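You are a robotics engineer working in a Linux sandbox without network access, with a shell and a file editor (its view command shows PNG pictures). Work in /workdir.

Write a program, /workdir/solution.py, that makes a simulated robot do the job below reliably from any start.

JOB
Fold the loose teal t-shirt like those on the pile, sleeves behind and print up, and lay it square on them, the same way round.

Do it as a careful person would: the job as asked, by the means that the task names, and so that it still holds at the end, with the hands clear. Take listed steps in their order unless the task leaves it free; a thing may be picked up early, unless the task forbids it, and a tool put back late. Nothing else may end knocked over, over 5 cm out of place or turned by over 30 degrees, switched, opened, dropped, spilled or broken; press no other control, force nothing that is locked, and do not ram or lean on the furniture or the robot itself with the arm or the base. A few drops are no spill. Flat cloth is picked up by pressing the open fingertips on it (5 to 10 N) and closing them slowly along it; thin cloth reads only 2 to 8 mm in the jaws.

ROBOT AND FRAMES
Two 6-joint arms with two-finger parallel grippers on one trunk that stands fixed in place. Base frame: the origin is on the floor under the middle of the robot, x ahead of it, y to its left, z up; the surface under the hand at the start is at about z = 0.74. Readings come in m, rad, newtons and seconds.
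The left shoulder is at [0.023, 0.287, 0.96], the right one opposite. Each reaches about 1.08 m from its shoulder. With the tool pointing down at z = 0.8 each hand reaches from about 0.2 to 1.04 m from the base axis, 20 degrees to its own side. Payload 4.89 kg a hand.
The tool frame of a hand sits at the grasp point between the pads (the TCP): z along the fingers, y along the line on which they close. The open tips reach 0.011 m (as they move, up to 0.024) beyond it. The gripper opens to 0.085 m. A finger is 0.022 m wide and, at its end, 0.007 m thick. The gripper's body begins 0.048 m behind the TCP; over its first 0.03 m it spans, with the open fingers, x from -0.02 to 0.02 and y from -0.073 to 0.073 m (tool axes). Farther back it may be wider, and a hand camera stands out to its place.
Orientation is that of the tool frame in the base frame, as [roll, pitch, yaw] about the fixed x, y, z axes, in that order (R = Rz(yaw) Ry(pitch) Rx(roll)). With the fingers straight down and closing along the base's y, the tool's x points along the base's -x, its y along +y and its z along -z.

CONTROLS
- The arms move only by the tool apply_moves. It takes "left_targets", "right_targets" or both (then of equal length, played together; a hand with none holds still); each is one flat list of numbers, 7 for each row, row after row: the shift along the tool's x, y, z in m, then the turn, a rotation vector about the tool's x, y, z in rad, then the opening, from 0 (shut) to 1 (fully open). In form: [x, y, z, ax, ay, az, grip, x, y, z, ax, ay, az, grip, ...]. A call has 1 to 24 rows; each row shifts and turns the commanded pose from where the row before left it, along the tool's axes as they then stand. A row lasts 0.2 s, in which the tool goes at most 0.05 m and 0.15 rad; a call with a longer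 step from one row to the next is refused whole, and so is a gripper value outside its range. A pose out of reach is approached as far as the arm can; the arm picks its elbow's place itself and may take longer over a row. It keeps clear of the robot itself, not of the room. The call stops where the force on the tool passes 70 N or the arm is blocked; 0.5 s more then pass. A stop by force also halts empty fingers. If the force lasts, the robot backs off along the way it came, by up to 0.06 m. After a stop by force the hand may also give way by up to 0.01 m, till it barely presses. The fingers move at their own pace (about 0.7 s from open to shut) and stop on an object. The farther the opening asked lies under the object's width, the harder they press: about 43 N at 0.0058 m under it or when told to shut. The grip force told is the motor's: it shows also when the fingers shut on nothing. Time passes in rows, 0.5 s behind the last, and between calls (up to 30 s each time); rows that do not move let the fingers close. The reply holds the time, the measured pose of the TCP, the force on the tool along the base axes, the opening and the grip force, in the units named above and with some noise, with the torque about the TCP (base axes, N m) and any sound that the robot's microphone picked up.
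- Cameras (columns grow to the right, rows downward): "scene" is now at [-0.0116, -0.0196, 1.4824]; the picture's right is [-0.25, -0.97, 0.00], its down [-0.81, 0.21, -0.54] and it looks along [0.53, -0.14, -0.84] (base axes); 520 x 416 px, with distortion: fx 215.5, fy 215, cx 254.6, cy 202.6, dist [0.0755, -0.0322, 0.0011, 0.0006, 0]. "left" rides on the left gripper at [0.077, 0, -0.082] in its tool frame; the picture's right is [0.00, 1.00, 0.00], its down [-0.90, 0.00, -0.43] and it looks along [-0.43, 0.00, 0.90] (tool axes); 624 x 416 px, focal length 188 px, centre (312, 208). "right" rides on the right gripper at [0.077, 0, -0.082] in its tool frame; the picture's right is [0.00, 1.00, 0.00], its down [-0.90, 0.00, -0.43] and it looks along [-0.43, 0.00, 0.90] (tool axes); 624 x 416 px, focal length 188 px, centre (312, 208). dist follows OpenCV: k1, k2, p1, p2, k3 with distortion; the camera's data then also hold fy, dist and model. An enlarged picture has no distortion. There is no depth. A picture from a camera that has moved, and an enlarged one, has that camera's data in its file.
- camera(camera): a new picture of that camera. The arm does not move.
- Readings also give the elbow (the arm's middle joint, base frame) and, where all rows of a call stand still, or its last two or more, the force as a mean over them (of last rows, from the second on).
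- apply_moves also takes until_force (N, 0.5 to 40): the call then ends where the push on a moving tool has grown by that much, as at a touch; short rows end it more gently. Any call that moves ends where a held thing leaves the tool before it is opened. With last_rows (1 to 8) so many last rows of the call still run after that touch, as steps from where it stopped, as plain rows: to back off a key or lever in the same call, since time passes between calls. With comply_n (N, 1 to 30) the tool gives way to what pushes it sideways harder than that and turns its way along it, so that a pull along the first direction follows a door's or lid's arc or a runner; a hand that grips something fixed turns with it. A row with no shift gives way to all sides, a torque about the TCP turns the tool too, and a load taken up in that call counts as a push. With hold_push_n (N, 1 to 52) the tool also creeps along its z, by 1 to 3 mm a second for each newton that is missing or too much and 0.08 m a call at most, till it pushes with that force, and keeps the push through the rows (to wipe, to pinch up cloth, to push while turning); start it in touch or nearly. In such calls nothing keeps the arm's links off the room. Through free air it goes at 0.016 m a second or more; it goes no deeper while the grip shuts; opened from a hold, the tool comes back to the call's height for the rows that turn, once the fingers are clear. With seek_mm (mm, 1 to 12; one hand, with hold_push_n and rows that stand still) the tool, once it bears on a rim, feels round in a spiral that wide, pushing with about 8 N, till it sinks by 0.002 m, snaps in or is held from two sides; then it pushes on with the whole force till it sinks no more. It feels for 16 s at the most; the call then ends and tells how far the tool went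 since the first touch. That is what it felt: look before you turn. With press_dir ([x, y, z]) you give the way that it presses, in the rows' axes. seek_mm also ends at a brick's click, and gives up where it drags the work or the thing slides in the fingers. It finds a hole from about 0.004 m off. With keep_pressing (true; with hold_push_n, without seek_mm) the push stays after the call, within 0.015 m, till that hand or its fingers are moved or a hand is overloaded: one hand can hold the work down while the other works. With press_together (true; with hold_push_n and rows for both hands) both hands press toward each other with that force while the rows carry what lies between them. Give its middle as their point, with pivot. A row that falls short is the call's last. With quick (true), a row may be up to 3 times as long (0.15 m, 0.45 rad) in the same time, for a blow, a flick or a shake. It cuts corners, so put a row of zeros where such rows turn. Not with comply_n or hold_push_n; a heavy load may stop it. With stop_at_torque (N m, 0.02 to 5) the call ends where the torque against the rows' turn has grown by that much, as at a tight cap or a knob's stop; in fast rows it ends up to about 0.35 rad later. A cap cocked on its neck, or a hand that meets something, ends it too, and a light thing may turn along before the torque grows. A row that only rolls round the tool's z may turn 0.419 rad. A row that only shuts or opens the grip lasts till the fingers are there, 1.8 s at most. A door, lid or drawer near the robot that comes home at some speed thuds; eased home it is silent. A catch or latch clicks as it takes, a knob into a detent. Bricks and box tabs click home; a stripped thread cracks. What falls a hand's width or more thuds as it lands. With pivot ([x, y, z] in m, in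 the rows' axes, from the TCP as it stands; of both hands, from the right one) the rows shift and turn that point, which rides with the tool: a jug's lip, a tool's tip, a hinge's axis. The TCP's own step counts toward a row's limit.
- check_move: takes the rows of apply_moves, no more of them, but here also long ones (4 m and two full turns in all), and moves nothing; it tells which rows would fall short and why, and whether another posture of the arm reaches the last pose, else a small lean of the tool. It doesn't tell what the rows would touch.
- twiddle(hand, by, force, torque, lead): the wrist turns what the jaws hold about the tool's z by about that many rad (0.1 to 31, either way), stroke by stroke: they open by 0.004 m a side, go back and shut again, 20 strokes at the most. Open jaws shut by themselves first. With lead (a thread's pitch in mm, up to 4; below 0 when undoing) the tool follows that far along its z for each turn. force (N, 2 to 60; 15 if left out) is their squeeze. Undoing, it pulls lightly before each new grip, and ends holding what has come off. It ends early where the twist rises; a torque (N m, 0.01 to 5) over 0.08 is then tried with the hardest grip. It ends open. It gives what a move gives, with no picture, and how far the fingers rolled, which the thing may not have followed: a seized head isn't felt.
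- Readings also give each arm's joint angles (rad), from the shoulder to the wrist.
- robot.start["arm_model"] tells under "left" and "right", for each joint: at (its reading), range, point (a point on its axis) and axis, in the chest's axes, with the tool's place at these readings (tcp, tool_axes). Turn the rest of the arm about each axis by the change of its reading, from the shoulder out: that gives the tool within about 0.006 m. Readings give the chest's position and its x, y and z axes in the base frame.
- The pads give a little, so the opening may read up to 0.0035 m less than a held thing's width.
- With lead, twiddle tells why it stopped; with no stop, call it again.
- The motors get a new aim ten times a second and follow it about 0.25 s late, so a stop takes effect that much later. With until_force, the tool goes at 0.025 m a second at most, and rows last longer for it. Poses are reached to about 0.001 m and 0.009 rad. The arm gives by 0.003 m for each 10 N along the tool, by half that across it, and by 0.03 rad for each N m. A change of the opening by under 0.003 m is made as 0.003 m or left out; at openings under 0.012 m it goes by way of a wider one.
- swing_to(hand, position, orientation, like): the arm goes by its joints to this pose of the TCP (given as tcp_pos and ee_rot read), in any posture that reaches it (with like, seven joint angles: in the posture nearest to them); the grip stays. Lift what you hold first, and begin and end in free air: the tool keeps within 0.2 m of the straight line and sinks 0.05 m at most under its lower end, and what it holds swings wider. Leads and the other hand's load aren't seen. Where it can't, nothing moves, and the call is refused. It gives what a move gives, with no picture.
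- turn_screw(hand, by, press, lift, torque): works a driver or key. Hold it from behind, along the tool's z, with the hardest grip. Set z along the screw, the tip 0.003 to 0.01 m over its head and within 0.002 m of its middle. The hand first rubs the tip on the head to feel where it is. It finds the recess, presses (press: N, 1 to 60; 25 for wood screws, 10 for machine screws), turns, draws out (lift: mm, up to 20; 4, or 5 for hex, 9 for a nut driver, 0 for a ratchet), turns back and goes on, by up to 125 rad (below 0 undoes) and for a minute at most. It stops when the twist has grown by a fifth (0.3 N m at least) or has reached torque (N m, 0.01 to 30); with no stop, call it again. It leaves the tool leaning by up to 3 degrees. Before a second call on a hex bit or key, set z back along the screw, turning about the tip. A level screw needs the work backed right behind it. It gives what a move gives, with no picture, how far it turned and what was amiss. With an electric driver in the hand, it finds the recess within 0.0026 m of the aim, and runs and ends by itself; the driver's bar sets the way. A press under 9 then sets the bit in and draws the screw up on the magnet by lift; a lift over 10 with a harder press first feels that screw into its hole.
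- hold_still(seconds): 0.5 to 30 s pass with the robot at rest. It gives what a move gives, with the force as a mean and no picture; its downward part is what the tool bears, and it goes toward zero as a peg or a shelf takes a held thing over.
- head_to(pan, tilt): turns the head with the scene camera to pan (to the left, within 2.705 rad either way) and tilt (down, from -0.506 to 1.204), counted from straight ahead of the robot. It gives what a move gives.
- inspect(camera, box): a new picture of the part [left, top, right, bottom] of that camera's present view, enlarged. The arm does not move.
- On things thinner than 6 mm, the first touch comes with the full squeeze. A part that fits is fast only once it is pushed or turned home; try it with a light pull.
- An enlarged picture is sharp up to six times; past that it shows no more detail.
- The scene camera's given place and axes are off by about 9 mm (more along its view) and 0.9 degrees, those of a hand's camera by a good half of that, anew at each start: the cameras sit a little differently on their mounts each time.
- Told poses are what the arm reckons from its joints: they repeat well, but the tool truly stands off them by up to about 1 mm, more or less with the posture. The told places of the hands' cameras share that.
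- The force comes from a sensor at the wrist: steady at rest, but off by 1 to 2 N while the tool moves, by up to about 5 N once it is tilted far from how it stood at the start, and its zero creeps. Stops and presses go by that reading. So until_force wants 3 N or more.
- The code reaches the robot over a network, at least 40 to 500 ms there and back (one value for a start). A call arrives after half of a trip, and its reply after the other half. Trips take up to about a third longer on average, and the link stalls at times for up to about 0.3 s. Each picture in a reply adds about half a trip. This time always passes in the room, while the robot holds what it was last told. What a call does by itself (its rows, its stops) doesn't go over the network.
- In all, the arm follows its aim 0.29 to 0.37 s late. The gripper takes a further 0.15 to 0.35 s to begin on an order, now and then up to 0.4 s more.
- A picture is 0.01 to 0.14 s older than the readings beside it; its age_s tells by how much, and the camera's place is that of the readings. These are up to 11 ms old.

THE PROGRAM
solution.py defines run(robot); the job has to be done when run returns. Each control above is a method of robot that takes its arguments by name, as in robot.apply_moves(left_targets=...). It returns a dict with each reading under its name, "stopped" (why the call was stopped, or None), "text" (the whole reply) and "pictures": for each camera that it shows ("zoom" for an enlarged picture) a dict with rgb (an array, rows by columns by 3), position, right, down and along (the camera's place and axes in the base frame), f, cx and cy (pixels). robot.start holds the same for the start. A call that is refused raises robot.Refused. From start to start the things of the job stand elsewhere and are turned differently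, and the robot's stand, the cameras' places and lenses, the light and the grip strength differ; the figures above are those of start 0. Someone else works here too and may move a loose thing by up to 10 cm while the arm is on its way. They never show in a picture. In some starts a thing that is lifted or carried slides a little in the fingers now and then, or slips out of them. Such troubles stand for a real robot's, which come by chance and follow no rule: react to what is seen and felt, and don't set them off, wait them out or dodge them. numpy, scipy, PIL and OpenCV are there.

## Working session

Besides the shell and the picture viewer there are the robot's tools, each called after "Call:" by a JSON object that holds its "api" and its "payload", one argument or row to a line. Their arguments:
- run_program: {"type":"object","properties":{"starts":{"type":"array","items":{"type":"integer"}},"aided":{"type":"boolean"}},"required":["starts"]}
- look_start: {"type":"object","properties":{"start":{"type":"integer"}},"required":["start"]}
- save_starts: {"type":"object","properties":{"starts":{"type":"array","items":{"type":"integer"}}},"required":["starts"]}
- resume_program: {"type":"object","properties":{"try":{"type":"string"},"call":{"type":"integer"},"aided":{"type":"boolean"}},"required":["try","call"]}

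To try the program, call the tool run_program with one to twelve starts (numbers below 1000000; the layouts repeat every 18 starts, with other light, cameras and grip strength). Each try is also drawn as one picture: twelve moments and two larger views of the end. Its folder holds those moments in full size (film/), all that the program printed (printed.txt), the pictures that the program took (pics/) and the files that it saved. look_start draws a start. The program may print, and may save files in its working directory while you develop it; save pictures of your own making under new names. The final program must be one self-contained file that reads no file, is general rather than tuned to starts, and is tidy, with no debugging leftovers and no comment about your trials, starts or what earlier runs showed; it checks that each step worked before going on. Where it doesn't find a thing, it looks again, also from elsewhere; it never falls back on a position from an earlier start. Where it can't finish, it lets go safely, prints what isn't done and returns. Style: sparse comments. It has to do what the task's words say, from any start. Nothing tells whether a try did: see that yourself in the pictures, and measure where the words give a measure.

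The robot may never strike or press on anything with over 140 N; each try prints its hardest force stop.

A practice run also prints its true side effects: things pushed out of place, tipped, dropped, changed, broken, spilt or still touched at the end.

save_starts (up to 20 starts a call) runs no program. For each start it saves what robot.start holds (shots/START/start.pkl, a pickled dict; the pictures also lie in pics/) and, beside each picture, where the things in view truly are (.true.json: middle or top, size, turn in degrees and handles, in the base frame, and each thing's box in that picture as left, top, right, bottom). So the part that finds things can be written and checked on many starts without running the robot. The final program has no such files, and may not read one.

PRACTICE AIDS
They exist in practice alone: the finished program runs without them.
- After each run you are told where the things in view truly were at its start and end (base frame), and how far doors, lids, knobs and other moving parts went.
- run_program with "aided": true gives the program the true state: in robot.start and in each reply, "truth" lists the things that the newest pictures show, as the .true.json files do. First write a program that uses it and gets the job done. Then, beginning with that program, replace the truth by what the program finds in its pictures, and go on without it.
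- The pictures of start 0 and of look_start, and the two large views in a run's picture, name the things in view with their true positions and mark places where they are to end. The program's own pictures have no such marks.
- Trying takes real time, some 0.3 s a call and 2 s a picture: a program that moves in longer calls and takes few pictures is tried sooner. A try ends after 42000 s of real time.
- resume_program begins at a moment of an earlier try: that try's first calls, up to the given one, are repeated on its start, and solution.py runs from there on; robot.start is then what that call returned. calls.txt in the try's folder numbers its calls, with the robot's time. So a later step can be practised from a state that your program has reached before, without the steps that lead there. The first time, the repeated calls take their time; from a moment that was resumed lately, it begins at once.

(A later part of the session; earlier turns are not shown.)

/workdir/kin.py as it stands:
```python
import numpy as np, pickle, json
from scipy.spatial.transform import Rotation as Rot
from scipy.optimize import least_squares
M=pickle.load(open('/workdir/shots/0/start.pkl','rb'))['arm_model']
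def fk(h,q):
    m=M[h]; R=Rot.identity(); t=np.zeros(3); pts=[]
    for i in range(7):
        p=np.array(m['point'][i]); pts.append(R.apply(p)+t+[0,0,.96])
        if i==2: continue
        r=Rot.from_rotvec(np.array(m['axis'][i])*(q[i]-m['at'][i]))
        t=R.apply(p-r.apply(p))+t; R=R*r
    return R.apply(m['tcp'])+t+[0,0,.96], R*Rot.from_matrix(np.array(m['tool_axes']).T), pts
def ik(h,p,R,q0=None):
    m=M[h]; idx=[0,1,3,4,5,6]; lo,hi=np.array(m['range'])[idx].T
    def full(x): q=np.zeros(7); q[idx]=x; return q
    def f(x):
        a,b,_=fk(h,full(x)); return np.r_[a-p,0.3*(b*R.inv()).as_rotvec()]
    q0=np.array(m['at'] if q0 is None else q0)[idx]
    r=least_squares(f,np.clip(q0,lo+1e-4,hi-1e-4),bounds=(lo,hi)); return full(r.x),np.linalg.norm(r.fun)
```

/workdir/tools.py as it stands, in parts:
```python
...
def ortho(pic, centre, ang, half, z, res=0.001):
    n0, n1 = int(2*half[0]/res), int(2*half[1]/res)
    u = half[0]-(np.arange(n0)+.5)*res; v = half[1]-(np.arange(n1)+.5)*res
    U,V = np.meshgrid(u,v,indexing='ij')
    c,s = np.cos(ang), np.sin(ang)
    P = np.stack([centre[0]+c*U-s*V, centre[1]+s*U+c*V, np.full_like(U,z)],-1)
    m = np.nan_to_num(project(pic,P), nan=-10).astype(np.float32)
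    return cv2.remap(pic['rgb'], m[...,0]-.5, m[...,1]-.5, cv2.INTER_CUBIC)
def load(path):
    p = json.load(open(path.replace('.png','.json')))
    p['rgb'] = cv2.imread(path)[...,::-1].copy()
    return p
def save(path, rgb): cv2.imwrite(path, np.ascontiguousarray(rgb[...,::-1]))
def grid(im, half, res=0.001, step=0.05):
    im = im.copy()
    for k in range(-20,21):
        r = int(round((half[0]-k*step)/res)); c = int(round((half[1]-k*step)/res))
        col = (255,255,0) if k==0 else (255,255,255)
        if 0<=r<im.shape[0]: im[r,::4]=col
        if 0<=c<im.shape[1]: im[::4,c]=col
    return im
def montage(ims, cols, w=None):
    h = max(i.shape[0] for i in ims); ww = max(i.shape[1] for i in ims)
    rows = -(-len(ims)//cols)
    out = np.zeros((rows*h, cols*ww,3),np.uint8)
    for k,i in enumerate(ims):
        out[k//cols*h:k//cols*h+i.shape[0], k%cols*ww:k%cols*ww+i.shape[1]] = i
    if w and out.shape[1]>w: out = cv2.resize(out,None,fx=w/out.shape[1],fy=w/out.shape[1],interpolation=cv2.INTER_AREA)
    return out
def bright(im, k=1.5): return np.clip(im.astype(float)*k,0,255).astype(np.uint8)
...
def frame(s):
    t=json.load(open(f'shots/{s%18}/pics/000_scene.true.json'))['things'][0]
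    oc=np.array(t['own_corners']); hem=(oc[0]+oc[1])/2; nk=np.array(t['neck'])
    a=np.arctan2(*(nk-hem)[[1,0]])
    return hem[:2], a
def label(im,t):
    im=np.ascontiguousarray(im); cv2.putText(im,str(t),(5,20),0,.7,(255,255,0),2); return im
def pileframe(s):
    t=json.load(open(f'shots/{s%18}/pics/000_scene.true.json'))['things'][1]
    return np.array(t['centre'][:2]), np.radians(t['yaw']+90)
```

View /workdir/v/a.png

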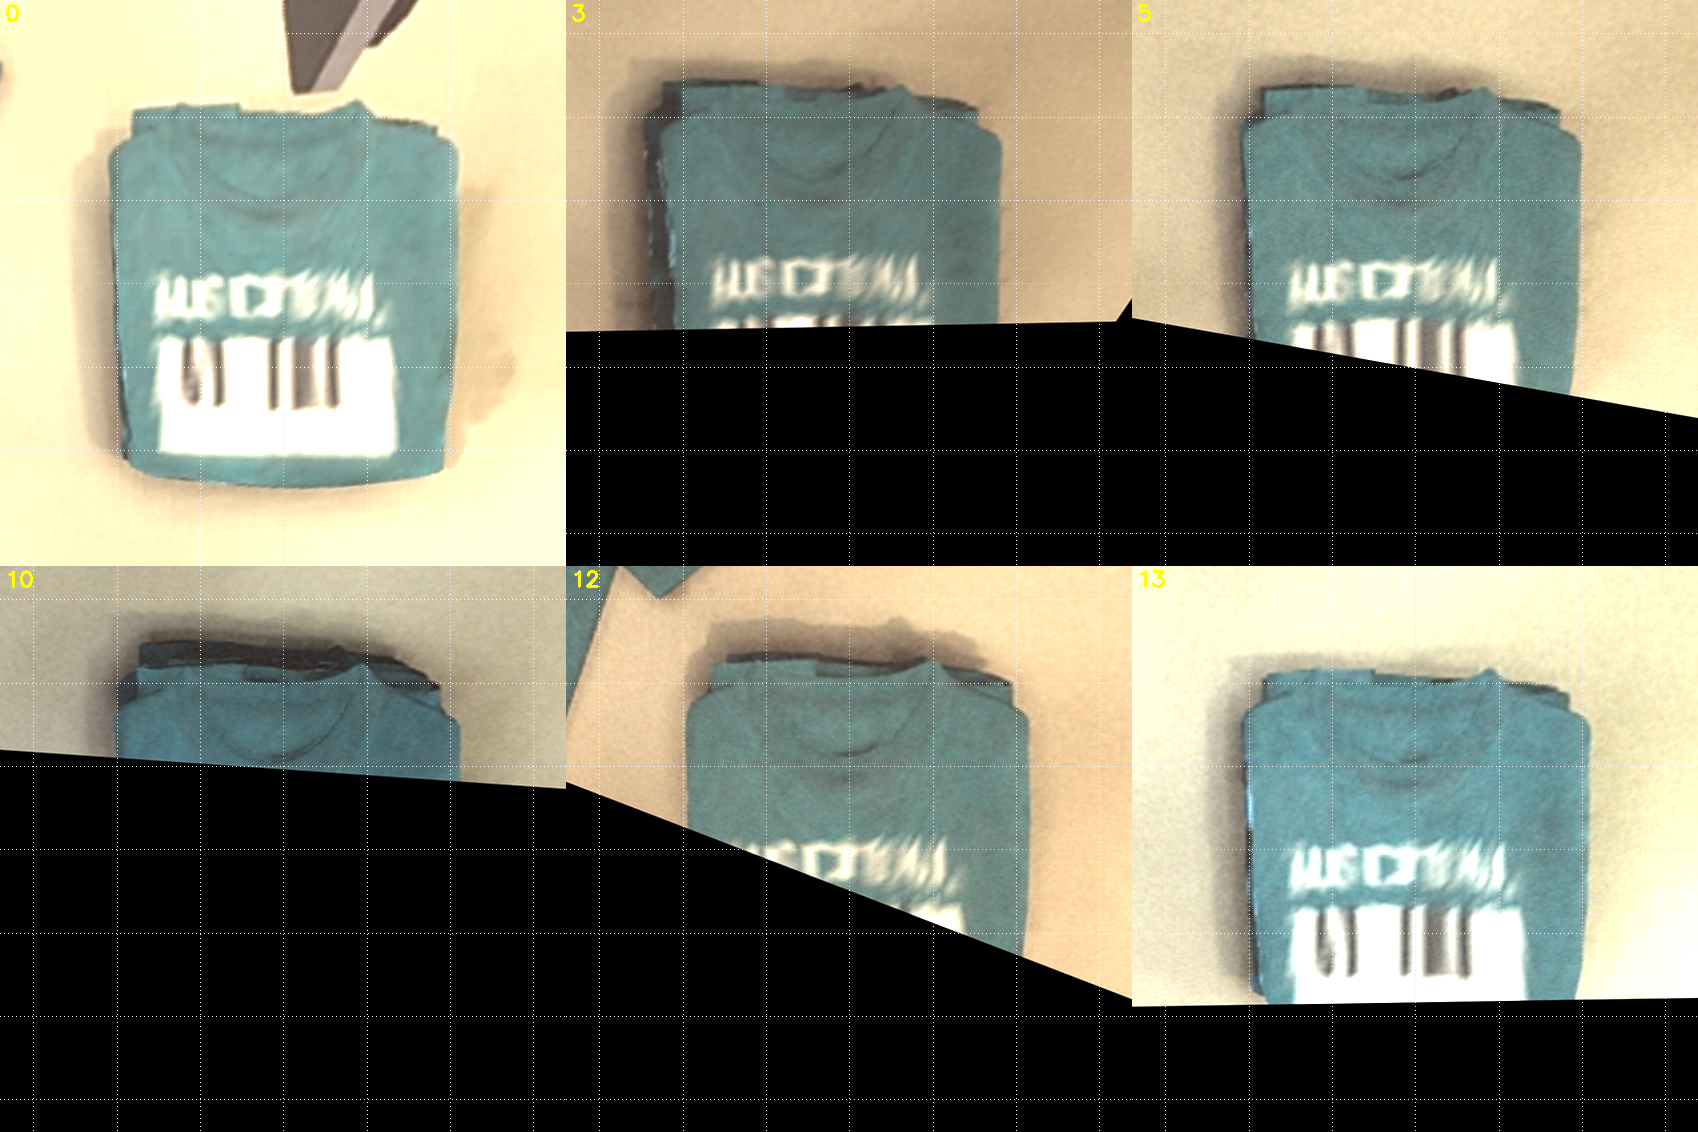

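```bash
cd /workdir; python3 -c "
import kin, numpy as np
np.set_printoptions(precision=3,suppress=True)
for h in ('left','right'):
    m=kin.M[h]
    for k in m: print(k, np.array(m[k]).round(3).tolist())
"; grep -n -A3 "blocked" runs/005_start*/printed.txt | head -60; head -40 runs/005_start3/calls.txt
```

```text
at [0.271, 0.174, 0.0, 1.785, 1.959, 1.571, 0.271]
range [[-2.967, 2.967], [-1.658, 1.955], [0.0, 0.0], [0.035, 2.862], [-1.152, 4.765], [-2.967, 2.967], [-3.054, 3.054]]
point [[0.06, 0.42, 0.0], [0.023, 0.287, 0.0], [0.023, 0.287, 0.0], [0.129, 0.394, 0.419], [0.479, 0.296, 0.27], [0.445, 0.174, 0.27], [0.541, 0.147, 0.17]]
axis [[0.0, 0.0, -1.0], [0.268, 0.964, 0.0], [0.0, 0.0, 0.0], [0.268, 0.964, 0.0], [-0.268, -0.964, 0.0], [0.964, -0.268, -0.0], [0.0, 0.0, 1.0]]
runs/005_start1/printed.txt:18:[pressed] t=20.8 real=404 stop=stopped in row 1 (left hand): the arm was blocked (arm near the other arm); the commanded pose is now the measured one pics=[]
runs/005_start1/printed.txt-19-    left [0.6049, -0.0349, 0.858] [3.138, -0.002, 3.03] F [0.4, 0.5, -0.1] w 0.0372 0.1
runs/005_start1/printed.txt-20-    right [0.4155, 0.0232, 0.8558] [3.14, 0.003, 3.026] F [-0.3, 0.3, 0.0] w 0.0435 0.1
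runs/005_start1/printed.txt:21:[pinched] t=21.4 real=405 stop=stopped in row 1 (left hand): the arm was blocked (arm near the other arm); the commanded pose is now the measured one pics=[]
runs/005_start1/printed.txt-22-    left [0.605, -0.0349, 0.8581] [3.138, -0.002, 3.03] F [0.8, 0.4, -0.6] w 0.0372 0.0
runs/005_start1/printed.txt-23-    right [0.4155, 0.0232, 0.8558] [3.14, 0.003, 3.026] F [-0.3, 0.5, -0.1] w 0.0435 0.1
runs/005_start1/printed.txt:24:[over] t=22.0 real=407 stop=stopped in row 1 (left hand): the arm was blocked (arm near the other arm); the commanded pose is now the measured one pics=[]
runs/005_start1/printed.txt-25-    left [0.605, -0.0349, 0.8581] [3.138, -0.002, 3.03] F [0.2, 0.3, -0.3] w 0.0372 0.0
runs/005_start1/printed.txt-26-    right [0.4155, 0.0232, 0.8558] [3.14, 0.003, 3.026] F [-0.2, 0.5, -0.1] w 0.034 1.7
runs/005_start1/printed.txt:27:[released] t=22.6 real=409 stop=stopped in row 1 (left hand): the arm was blocked (arm near the other arm); the commanded pose is now the measured one pics=[]
runs/005_start1/printed.txt-28-    left [0.605, -0.0349, 0.8581] [3.138, -0.002, 3.03] F [0.6, 0.4, -0.6] w 0.0008 0.1
runs/005_start1/printed.txt-29-    right [0.4155, 0.0232, 0.8558] [3.14, 0.003, 3.026] F [-0.2, 0.3, -0.2] w 0.0047 0.1
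runs/005_start1/printed.txt:30:[overview] t=23.3 real=411 stop=stopped in row 1 (left hand): the arm was blocked (arm near the other arm); the commanded pose is now the measured one pics=[]
runs/005_start1/printed.txt-31-    left [0.6049, -0.0348, 0.858] [3.138, -0.002, 3.028] F [0.0, 0.1, -0.1] w 0.0305 0.1
runs/005_start1/printed.txt-32-    right [0.4156, 0.0232, 0.8558] [3.14, 0.003, 3.028] F [0.2, 0.1, -0.4] w 0.0307 0.0
runs/005_start1/printed.txt-33-TRUTH {'name': 'teal recital t-shirt', 'centre': [0.567, 0.015, 0.744], 'corners': [[0.294, -0.109, 0.742], [0.668, -0.241, 0.742], [0.793, 0.126, 0.749], [0.323, 0.176, 0.752]], 'top_z': 0.759, 'own_corners': [[0.294, -0.109, 0.742], [0.319, 0.115, 0.758], [0.68, -0.011, 0.758], [0.668, -0.241, 0.742]], 'lies_open': 0.81, 'neck': [0.792, 0.022, 0.742]}
--
runs/005_start1/printed.txt:62:[carried] t=53.5 real=738 stop=stopped in row 2 (left hand): the arm was blocked (forearm on something outside); the commanded pose is now the measured one pics=[]
runs/005_start1/printed.txt-63-    left [0.65, 0.2955, 0.9456] [3.131, 0.63, 1.454] F [0.1, -0.3, -0.2] w 0.0853 0.0
runs/005_start1/printed.txt-64-    right [0.5565, 0.0049, 1.0979] [3.14, 0.002, -1.684] F [0.1, -0.3, -0.6] w 0.0032 38.9
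runs/005_start1/printed.txt-65-TRUTH {'name': 'teal recital t-shirt', 'centre': [0.52, 0.012, 0.871], 'corners': [[0.406, 0.162, 0.747], [0.369, -0.116, 0.742], [0.636, -0.005, 0.92], [0.57, 0.102, 0.822]], 'top_z': 1.1, 'own_corners': [[0.369, -0.116, 0.742], [0.379, 0.11, 0.756], [0.626, 0.003, 0.797], [0.548, -0.067, 0.889]], 'lies_open': 0.29, 'neck': [0.574, 0.007, 1.071]}
--
runs/005_start12/printed.txt:18:[pressed] t=20.2 real=405 stop=stopped in row 1 (left hand): the arm was blocked (arm near the other arm); the commanded pose is now the measured one pics=[]
runs/005_start12/printed.txt-19-    left [0.624, -0.122, 0.8589] [-3.141, -0.002, -3.098] F [0.5, 0.5, 0.4] w 0.0376 0.1
runs/005_start12/printed.txt-20-    right [0.4487, -0.0947, 0.856] [3.141, -0.005, -3.098] F [-0.8, 0.3, 0.0] w 0.0328 0.1
runs/005_start12/printed.txt:21:[pinched] t=20.8 real=408 stop=stopped in row 1 (left hand): the arm was blocked (arm near the other arm); the commanded pose is now the measured one pics=[]
runs/005_start12/printed.txt-22-    left [0.624, -0.122, 0.8589] [-3.141, -0.002, -3.098] F [0.2, 0.4, 0.6] w 0.0376 0.1
runs/005_start12/printed.txt-23-    right [0.4487, -0.0947, 0.8561] [3.141, -0.005, -3.098] F [-1.0, 0.4, 0.1] w 0.0328 0.0
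runs/005_start12/printed.txt:24:[over] t=21.5 real=410 stop=stopped in row 1 (left hand): the arm was blocked (arm near the other arm); the commanded pose is now the measured one pics=[]
runs/005_start12/printed.txt-25-    left [0.624, -0.122, 0.859] [-3.141, -0.002, -3.098] F [0.2, -0.3, -0.3] w 0.0112 1.9
runs/005_start12/printed.txt-26-    right [0.4488, -0.0947, 0.8561] [3.141, -0.004, -3.098] F [-0.3, -0.4, 0.4] w 0.016 2.0
runs/005_start12/printed.txt:27:[released] t=22.1 real=412 stop=stopped in row 1 (left hand): the arm was blocked (arm near the other arm); the commanded pose is now the measured one pics=[]
runs/005_start12/printed.txt-28-    left [0.624, -0.122, 0.8589] [-3.141, -0.003, -3.098] F [0.1, -0.2, -0.1] w 0.0041 0.0
runs/005_start12/printed.txt-29-    right [0.4488, -0.0947, 0.8561] [3.141, -0.004, -3.098] F [-0.4, -0.3, 0.1] w 0.0032 0.0
runs/005_start12/printed.txt-30-[overview] t=25.1 real=419 stop=None pics=[]
--
runs/005_start13/printed.txt:18:[pressed] t=22.6 real=420 stop=stopped in row 1 (left hand): the arm was blocked (arm near the other arm); the commanded pose is now the measured one pics=[]
runs/005_start13/printed.txt-19-    left [0.6355, -0.0737, 0.8686] [3.138, 0.003, -2.641] F [0.3, -0.4, -0.6] w 0.0374 0.1
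runs/005_start13/printed.txt-20-    right [0.4655, -0.0639, 0.8687] [-3.139, 0.002, 3.131] F [0.0, 0.6, 0.3] w 0.0348 0.0
runs/005_start13/printed.txt:21:[pinched] t=23.5 real=422 stop=stopped in row 1 (left hand): the arm was blocked (arm near the other arm); the commanded pose is now the measured one pics=[]
runs/005_start13/printed.txt-22-    left [0.6355, -0.0737, 0.8686] [3.138, 0.003, -2.641] F [-0.5, -0.5, -0.3] w 0.0374 0.1
runs/005_start13/printed.txt-23-    right [0.4655, -0.0639, 0.8687] [-3.139, 0.002, 3.131] F [-0.2, 0.3, 0.1] w 0.0348 0.0
runs/005_start13/printed.txt:24:[over] t=24.3 real=424 stop=stopped in row 1 (left hand): the arm was blocked (arm near the other arm); the commanded pose is now the measured one pics=[]
runs/005_start13/printed.txt-25-    left [0.6354, -0.0736, 0.8687] [3.138, 0.003, -2.641] F [-0.2, -0.5, -0.4] w 0.0178 1.7
runs/005_start13/printed.txt-26-    right [0.4655, -0.0639, 0.8687] [-3.139, 0.002, 3.131] F [0.2, 0.6, 0.4] w 0.0 12.0
runs/005_start13/printed.txt:27:[released] t=25.1 real=427 stop=stopped in row 1 (left hand): the arm was blocked (arm near the other arm); the commanded pose is now the measured one pics=[]
runs/005_start13/printed.txt-28-    left [0.6354, -0.0736, 0.8687] [3.138, 0.003, -2.641] F [-0.6, -0.3, -0.1] w 0.0041 0.0
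runs/005_start13/printed.txt-29-    right [0.4655, -0.0639, 0.8688] [-3.139, 0.002, 3.131] F [-0.1, 0.0, 0.1] w 0.0041 0.0
runs/005_start13/printed.txt-30-[overview] t=28.8 real=435 stop=None pics=[]
--
runs/005_start13/printed.txt:65:[carried] t=66.3 real=1223 stop=stopped in row 2 (left hand): the arm was blocked (forearm on something outside); the commanded pose is now the measured one pics=[]
runs/005_start13/printed.txt-66-    left [0.6227, 0.2412, 0.9533] [3.126, 0.578, 1.641] F [-0.4, -0.5, -0.5] w 0.0851 0.0
runs/005_start13/printed.txt-67-    right [0.8197, -0.0435, 1.0725] [-3.138, 0.007, -1.463] F [0.0, 0.1, -0.8] w 0.0037 21.8
runs/005_start13/printed.txt-68-TRUTH {'name': 'teal recital t-shirt', 'centre': [0.816, -0.039, 0.924], 'corners': [[0.728, -0.044, 0.956], [0.837, -0.16, 0.944], [0.898, -0.05, 0.849], [0.833, 0.063, 0.772]], 'top_z': 1.068, 'own_corners': [[0.796, -0.079, 0.829], [0.826, 0.059, 0.763], [0.856, -0.052, 0.958], [0.839, -0.129, 0.835]], 'lies_open': 0.13, 'neck': [0.854, -0.038, 0.836]}
--
runs/005_start17/printed.txt:18:[pressed] t=21.3 real=558 stop=stopped in row 1 (left hand): the arm was blocked (arm near the other arm); the commanded pose is now the measured one pics=[]
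runs/005_start17/printed.txt-19-    left [0.599, 0.0679, 0.8688] [-3.138, 0.002, -2.569] F [-0.8, -0.1, 0.0] w 0.0372 0.0
runs/005_start17/printed.txt-20-    right [0.4124, 0.0679, 0.8681] [-3.14, -0.004, -3.077] F [-0.4, -0.2, 0.0] w 0.0356 0.0
runs/005_start17/printed.txt:21:[pinched] t=22.0 real=561 stop=stopped in row 1 (left hand): the arm was blocked (arm near the other arm); the commanded pose is now the measured one pics=[]
runs/005_start17/printed.txt-22-    left [0.599, 0.0679, 0.8688] [-3.138, 0.002, -2.569] F [-0.8, -0.2, -0.1] w 0.0372 0.1
1 3.5 s apply_moves
2 3.7 s camera
3 4.1 s camera
4 4.5 s inspect
5 4.9 s camera
6 8.2 s apply_moves
7 9.5 s apply_moves
8 11.2 s apply_moves
9 14.0 s apply_moves
10 17.3 s apply_moves
11 20.0 s apply_moves
12 22.2 s apply_moves
13 23.1 s apply_moves
14 24.0 s apply_moves
15 24.9 s apply_moves
16 25.8 s apply_moves
17 26.6 s apply_moves
18 29.9 s apply_moves
19 30.2 s camera
20 30.6 s camera
21 31.0 s inspect
22 31.4 s camera
23 33.6 s apply_moves
24 35.0 s apply_moves
25 36.9 s apply_moves
26 39.7 s apply_moves
27 43.8 s apply_moves
28 46.5 s apply_moves
29 48.9 s apply_moves
30 49.1 s camera
31 49.5 s camera
32 49.9 s inspect
33 50.3 s camera
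34 53.5 s apply_moves
35 55.3 s apply_moves
36 56.6 s apply_moves
37 58.3 s apply_moves
38 61.1 s apply_moves
39 61.3 s camera
40 61.7 s cameraTraceback (most recent call last):
  File "<string>", line 6, in <module>
    for k in m: print(k, np.array(m[k]).round(3).tolist())
                         ~~~~~~~~~~~~~~~~~~~~^^^
numpy._core._exceptions._UFuncOutputCastingError: Cannot cast ufunc 'multiply' output from dtype('float64') to dtype('bool') with casting rule 'same_kind'
```

```bash
cd /workdir; python3 -c "
from tools import *
ims=[]
for s in range(18):
    hem,a=frame(s); c,pa=pileframe(s)
    U=np.array([np.cos(a),np.sin(a)]); V=np.array([-U[1],U[0]])
    PU=np.array([np.cos(pa),np.sin(pa)]); PV=np.array([-PU[1],PU[0]])
    cs=[c+i*.122*PU+j*.1075*PV for i in(-1,1) for j in(1,-1)]
    print(s,hem.round(2),round(np.degrees(a)),c.round(2),round(np.degrees(pa)),[(round((p-hem)@U,2),round((p-hem)@V,2)) for p in cs])
    p=load(f'shots/{s}/pics/000_scene.png')
    ims.append(label(grid(bright(ortho(p,hem+U*.25,a,(.45,.75),.74,.0033),1.3),(.45,.75),.0033,.1),s))
save('v/a.png',montage(ims,4))
" | sed 's/np.float64//g'
```

```text
0 [ 0.39 -0.15] 5 [ 0.6  -0.55] -6 [((0.07), (-0.29)), ((0.03), (-0.5)), ((0.31), (-0.34)), ((0.27), (-0.55))]
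1 [0.31 0.07] -6 [ 0.5  -0.47] -17 [((0.15), (-0.39)), ((0.11), (-0.6)), ((0.39), (-0.43)), ((0.35), (-0.64))]
2 [0.33 0.06] 6 [ 0.49 -0.37] -25 [((0.06), (-0.29)), ((-0.05), (-0.47)), ((0.27), (-0.41)), ((0.16), (-0.6))]
3 [ 0.26 -0.04] 2 [ 0.39 -0.46] -1 [((-0.0), (-0.31)), ((-0.01), (-0.53)), ((0.24), (-0.33)), ((0.23), (-0.54))]
4 [0.34 0.03] 0 [ 0.52 -0.47] -3 [((0.06), (-0.38)), ((0.05), (-0.59)), ((0.31), (-0.39)), ((0.3), (-0.61))]
5 [ 0.35 -0.12] 7 [ 0.46 -0.59] 10 [((-0.07), (-0.38)), ((-0.05), (-0.6)), ((0.18), (-0.37)), ((0.19), (-0.58))]
6 [0.29 0.09] -2 [ 0.48 -0.45] -30 [((0.15), (-0.38)), ((0.05), (-0.57)), ((0.37), (-0.5)), ((0.27), (-0.68))]
7 [ 0.37 -0.02] -5 [ 0.49 -0.5 ] 23 [((0.01), (-0.43)), ((0.11), (-0.62)), ((0.22), (-0.32)), ((0.32), (-0.51))]
8 [0.34 0.04] 17 [ 0.49 -0.33] -2 [((-0.05), (-0.26)), ((-0.12), (-0.46)), ((0.18), (-0.34)), ((0.11), (-0.54))]
9 [0.32 0.1 ] -4 [ 0.49 -0.42] -18 [((0.11), (-0.37)), ((0.06), (-0.58)), ((0.35), (-0.43)), ((0.3), (-0.64))]
10 [0.26 0.03] -6 [ 0.41 -0.47] 4 [((0.06), (-0.4)), ((0.1), (-0.61)), ((0.3), (-0.36)), ((0.34), (-0.57))]
11 [0.3  0.03] 20 [ 0.42 -0.29] 17 [((-0.12), (-0.23)), ((-0.13), (-0.45)), ((0.13), (-0.25)), ((0.12), (-0.46))]
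12 [ 0.32 -0.05] 2 [ 0.51 -0.44] 21 [((0.02), (-0.33)), ((0.09), (-0.54)), ((0.25), (-0.26)), ((0.32), (-0.46))]
13 [ 0.34 -0.04] 6 [ 0.47 -0.51] -1 [((-0.03), (-0.36)), ((-0.06), (-0.57)), ((0.21), (-0.39)), ((0.18), (-0.6))]
14 [0.25 0.03] -1 [ 0.47 -0.48] -28 [((0.17), (-0.36)), ((0.07), (-0.55)), ((0.39), (-0.47)), ((0.29), (-0.66))]
15 [ 0.38 -0.11] 6 [ 0.52 -0.45] -7 [((0.01), (-0.22)), ((-0.04), (-0.43)), ((0.25), (-0.28)), ((0.2), (-0.49))]
16 [ 0.36 -0.02] 4 [ 0.46 -0.43] -19 [((-0.01), (-0.27)), ((-0.1), (-0.46)), ((0.21), (-0.36)), ((0.13), (-0.56))]
17 [0.3  0.08] 10 [ 0.54 -0.35] 6 [((0.04), (-0.35)), ((0.03), (-0.57)), ((0.29), (-0.37)), ((0.27), (-0.58))]
```

View /workdir/v/a.png

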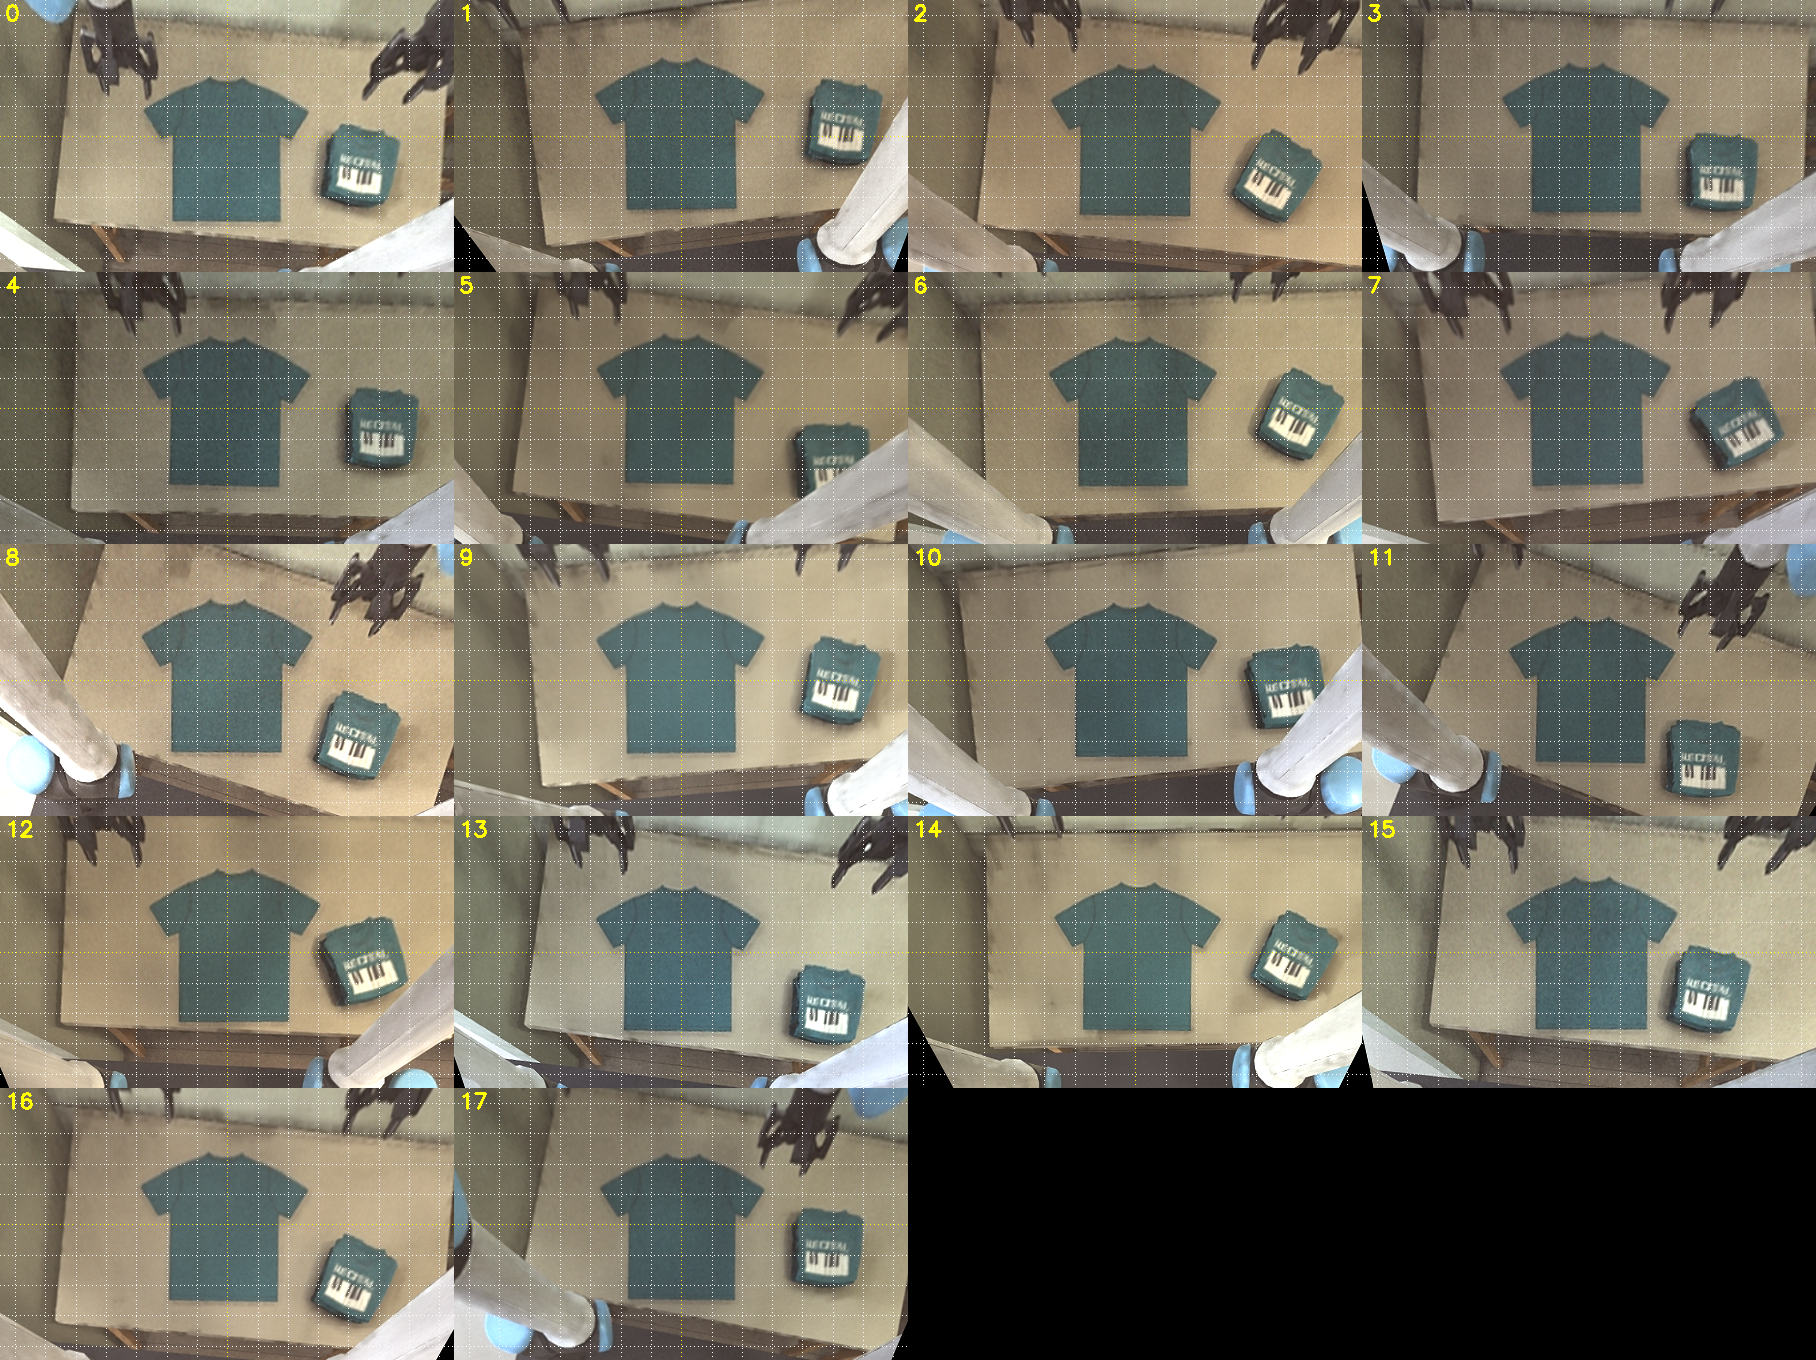

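```bash
cd /workdir; cat >> kin.py <<'EOF'

def caps(h,q,w=0.04):
    p,R,P=fk(h,q); z=R.apply([0,0,1]); x=R.apply([1,0,0]); y=R.apply([0,1,0])
    c=P[6]-z*0.1
    lat=(P[5]-P[4])/np.linalg.norm(P[5]-P[4]); d=(c-P[5])/np.linalg.norm(c-P[5])
    return {'upper':(P[1],P[3]+lat*0.131,.055),'fore':(P[3],P[4],.04),'w1':(P[4]-lat*.02,P[5]-lat*.007,.04),'w2':(P[5]-d*.01,c+d*.01,.04),
            'w3':(c-z*.02,p-z*.09,.04),'cam':(p+x*.077-z*.095,p+x*.04-z*.11,.025),
            'knuckle':(p-z*.06-y*(.02+w*.4),p-z*.06+y*(.02+w*.4),.018),'f1':(p-z*.05-y*(w/2+.008),p+z*.012-y*(w/2+.004),.011),'f2':(p-z*.05+y*(w/2+.008),p+z*.012+y*(w/2+.004),.011)}
def segd(a,b,c,d):
    t=np.linspace(0,1,12)[:,None]; A=a+(b-a)*t; e=d-c
    s=np.clip((A-c)@e/(e@e),0,1)[:,None]; return np.linalg.norm(A-c-s*e,axis=1).min()
def gap(ql,qr,wl=.04,wr=.04):
    L,R=caps('left',ql,wl),caps('right',qr,wr)
    return min((round(segd(*l[:2],*r[:2])-l[2]-r[2],3),a,b) for a,l in L.items() for b,r in R.items())
EOF
python3 -c "
import kin, numpy as np
from scipy.spatial.transform import Rotation as Rot
np.set_printoptions(precision=3,suppress=True)
print(np.array(kin.M['right']['point']),np.array(kin.M['right']['axis']),kin.M['right']['range'])
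for l,r in [(([0.6049, -0.0349, 0.858],[3.138, -0.002, 3.03]),([0.4155, 0.0232, 0.8558],[3.14, 0.003, 3.026])),
 (([0.624, -0.122, 0.8589],[-3.141, -0.002, -3.098]),([0.4487, -0.0947, 0.856],[3.141, -0.005, -3.098])),
 (([0.6355, -0.0737, 0.8686],[3.138, 0.003, -2.641]),([0.4655, -0.0639, 0.8687],[-3.139, 0.002, 3.131])),
 (([0.599, 0.0679, 0.8688],[-3.138, 0.002, -2.569]),([0.4124, 0.0679, 0.8681],[-3.14, -0.004, -3.077]))]:
    ql,e=kin.ik('left',np.array(l[0]),Rot.from_euler('xyz',l[1])); qr,e2=kin.ik('right',np.array(r[0]),Rot.from_euler('xyz',r[1]))
    print(kin.gap(ql,qr),e,e2)
"

```

```text
[[ 0.06  -0.42   0.   ]
 [ 0.1   -0.288  0.   ]
 [ 0.1   -0.288  0.   ]
 [ 0.081 -0.419  0.425]
 [ 0.433 -0.525  0.29 ]
 [ 0.47  -0.403  0.29 ]
 [ 0.566 -0.432  0.191]] [[ 0.     0.     1.   ]
 [ 0.287  0.958  0.   ]
 [ 0.     0.     0.   ]
 [ 0.287  0.958  0.   ]
 [-0.287 -0.958  0.   ]
 [-0.958  0.287  0.   ]
 [ 0.     0.    -1.   ]] [[-2.96706, 2.96706], [-1.65806, 1.95477], [0.0, 0.0], [0.03491, 2.86234], [-1.15192, 4.76475], [-2.96706, 2.96706], [-3.05433, 3.05433]]
(np.float64(0.007), 'w2', 'w2') 2.4649344551711695e-09 2.144685893946684e-15
(np.float64(0.0), 'w2', 'w2') 6.037362661342875e-11 1.2338882888365114e-10
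(np.float64(-0.002), 'w2', 'w2') 8.890525247125184e-14 1.2502789177712635e-10
(np.float64(0.002), 'w2', 'w2') 2.5726074631281965e-14 9.670033742939543e-14
```

```bash
cd /workdir; cat > /tmp/reach.py <<'EOF'
import sys; sys.path.insert(0,'/workdir')
import kin, numpy as np
from tools import *
from scipy.spatial.transform import Rotation as Rot
DOWN = Rot.from_matrix([[-1, 0, 0], [0, 1, 0], [0, 0, -1]])
def slack(tip,z,base=(0.06,0.42),side=-1):
    # spare arm length (m) for tip and tool direction z
    c=tip-z*0.266; d=c[:2]-base; r=np.hypot(*d)
    ang=np.arctan2(d[1],d[0])-side*np.arcsin(0.127/r)
    f=np.array([np.cos(ang),np.sin(ang),0]); n=np.array([-f[1],f[0],0])
    w=np.cross(n,z); w/=np.linalg.norm(w); w*=np.sign(w@f+w[2]*1)
    p=c-w*0.1-side*0.127*n
    return 0.817-np.linalg.norm(p-[*base,.96])
for s in range(18):
    c,pa=pileframe(s); PU=np.array([np.cos(pa),np.sin(pa),0]); PV=np.array([-PU[1],PU[0],0]); PC=np.r_[c,.802]
    out=[]
    for name,(u,v,h) in dict(A_start=(.115,.088,.235),B_end=(.09,.088,.015),A_end=(-.11,.088,.015)).items():
        tip=PC+PU*u+PV*v+[0,0,h]
        r=[]
        for su,sv in((0,0),(0,30),(30,30),(45,30),(0,60),(0,80),(30,60)):
            z=Rot.from_rotvec(-PV*np.radians(su)).apply(Rot.from_rotvec(-PU*np.radians(sv)).apply([0,0,-1]))
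            r.append(int(round(100*slack(tip,z))))
        out.append(f'{name} d={np.hypot(*(tip[:2]-[.06,.42])):.2f} '+' '.join(f'{x:3d}' for x in r))
    print(f'{s:2d}',' | '.join(out))
EOF
python3 /tmp/reach.py
```

```text
 0 A_start d=1.11 -25 -14  -6  -3  -7  -8  -3 | B_end d=1.10 -18  -8  -2  -1  -4  -8  -1 | A_end d=0.98  -6   5  10  11  10   6  12
 1 A_start d=1.02 -16  -7   3   6   0  -1   4 | B_end d=1.00  -9   0   7   9   4   0   7 | A_end d=0.86   6  16  22  24  20  16  23
 2 A_start d=0.95  -9  -2   9  13   4   6  10 | B_end d=0.92  -1   5  15  17   9   8  13 | A_end d=0.76  16  24  32  35  28  26  31
 3 A_start d=0.91  -5   7  13  15  16  16  19 | B_end d=0.90   2  13  18  18  18  15  20 | A_end d=0.82  10  22  24  24  28  25  28
 4 A_start d=0.99 -13  -2   6   8   6   5  10 | B_end d=0.98  -6   4  10  11   9   5  11 | A_end d=0.87   5  16  20  21  21  18  23
 5 A_start d=1.04 -17  -4   0   1   5   5   7 | B_end d=1.03 -11   1   3   3   7   4   7 | A_end d=0.99  -7   6   6   5  12   9  11
 6 A_start d=1.03 -16 -10   1   5  -4  -2   1 | B_end d=1.00  -9  -3   7   9   0  -1   4 | A_end d=0.83   9  16  25  27  20  18  23
 7 A_start d=0.94  -9   6   8   8  15  16  16 | B_end d=0.94  -2  11  11  10  16  14  16 | A_end d=0.93  -2  11   9   8  17  14  15
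 8 A_start d=0.86  -1  10  18  21  18  18  22 | B_end d=0.85   7  17  23  25  22  17  24 | A_end d=0.74  18  30  34  34  35  31  37
 9 A_start d=0.97 -11  -2   8  11   5   5   9 | B_end d=0.95  -3   5  13  15   9   5  12 | A_end d=0.80  12  21  28  30  26  21  28
10 A_start d=0.92  -7   6  12  14  15  16  18 | B_end d=0.91   0  12  16  16  18  14  19 | A_end d=0.85   7  20  21  20  25  22  25
11 A_start d=0.74  10  24  28  30  34  35  36 | B_end d=0.74  18  31  33  32  36  32  37 | A_end d=0.70  22  35  34  32  40  37  39
12 A_start d=0.91  -5   9  12  13  18  19  20 | B_end d=0.90   1  14  15  15  20  17  20 | A_end d=0.88   4  17  15  14  22  20  21
13 A_start d=0.99 -13  -1   5   8   7   7  10 | B_end d=0.98  -6   5  10  11  10   6  12 | A_end d=0.89   3  15  18  18  20  17  21
14 A_start d=1.04 -17 -10   0   4  -4  -3   1 | B_end d=1.02 -10  -3   6   8   0  -2   4 | A_end d=0.85   7  15  23  25  19  15  22
15 A_start d=0.99 -13  -2   6   9   5   5   9 | B_end d=0.97  -5   4  11  12   9   4  11 | A_end d=0.85   7  18  23  24  23  19  25
16 A_start d=0.97 -11  -2   8  12   5   5  10 | B_end d=0.95  -3   5  13  15   9   5  12 | A_end d=0.80  12  21  28  30  26  22  28
17 A_start d=0.89  -4   8  15  18  17  17  20 | B_end d=0.88   4  15  20  21  20  16  22 | A_end d=0.78  13  26  29  28  31  27  32
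```

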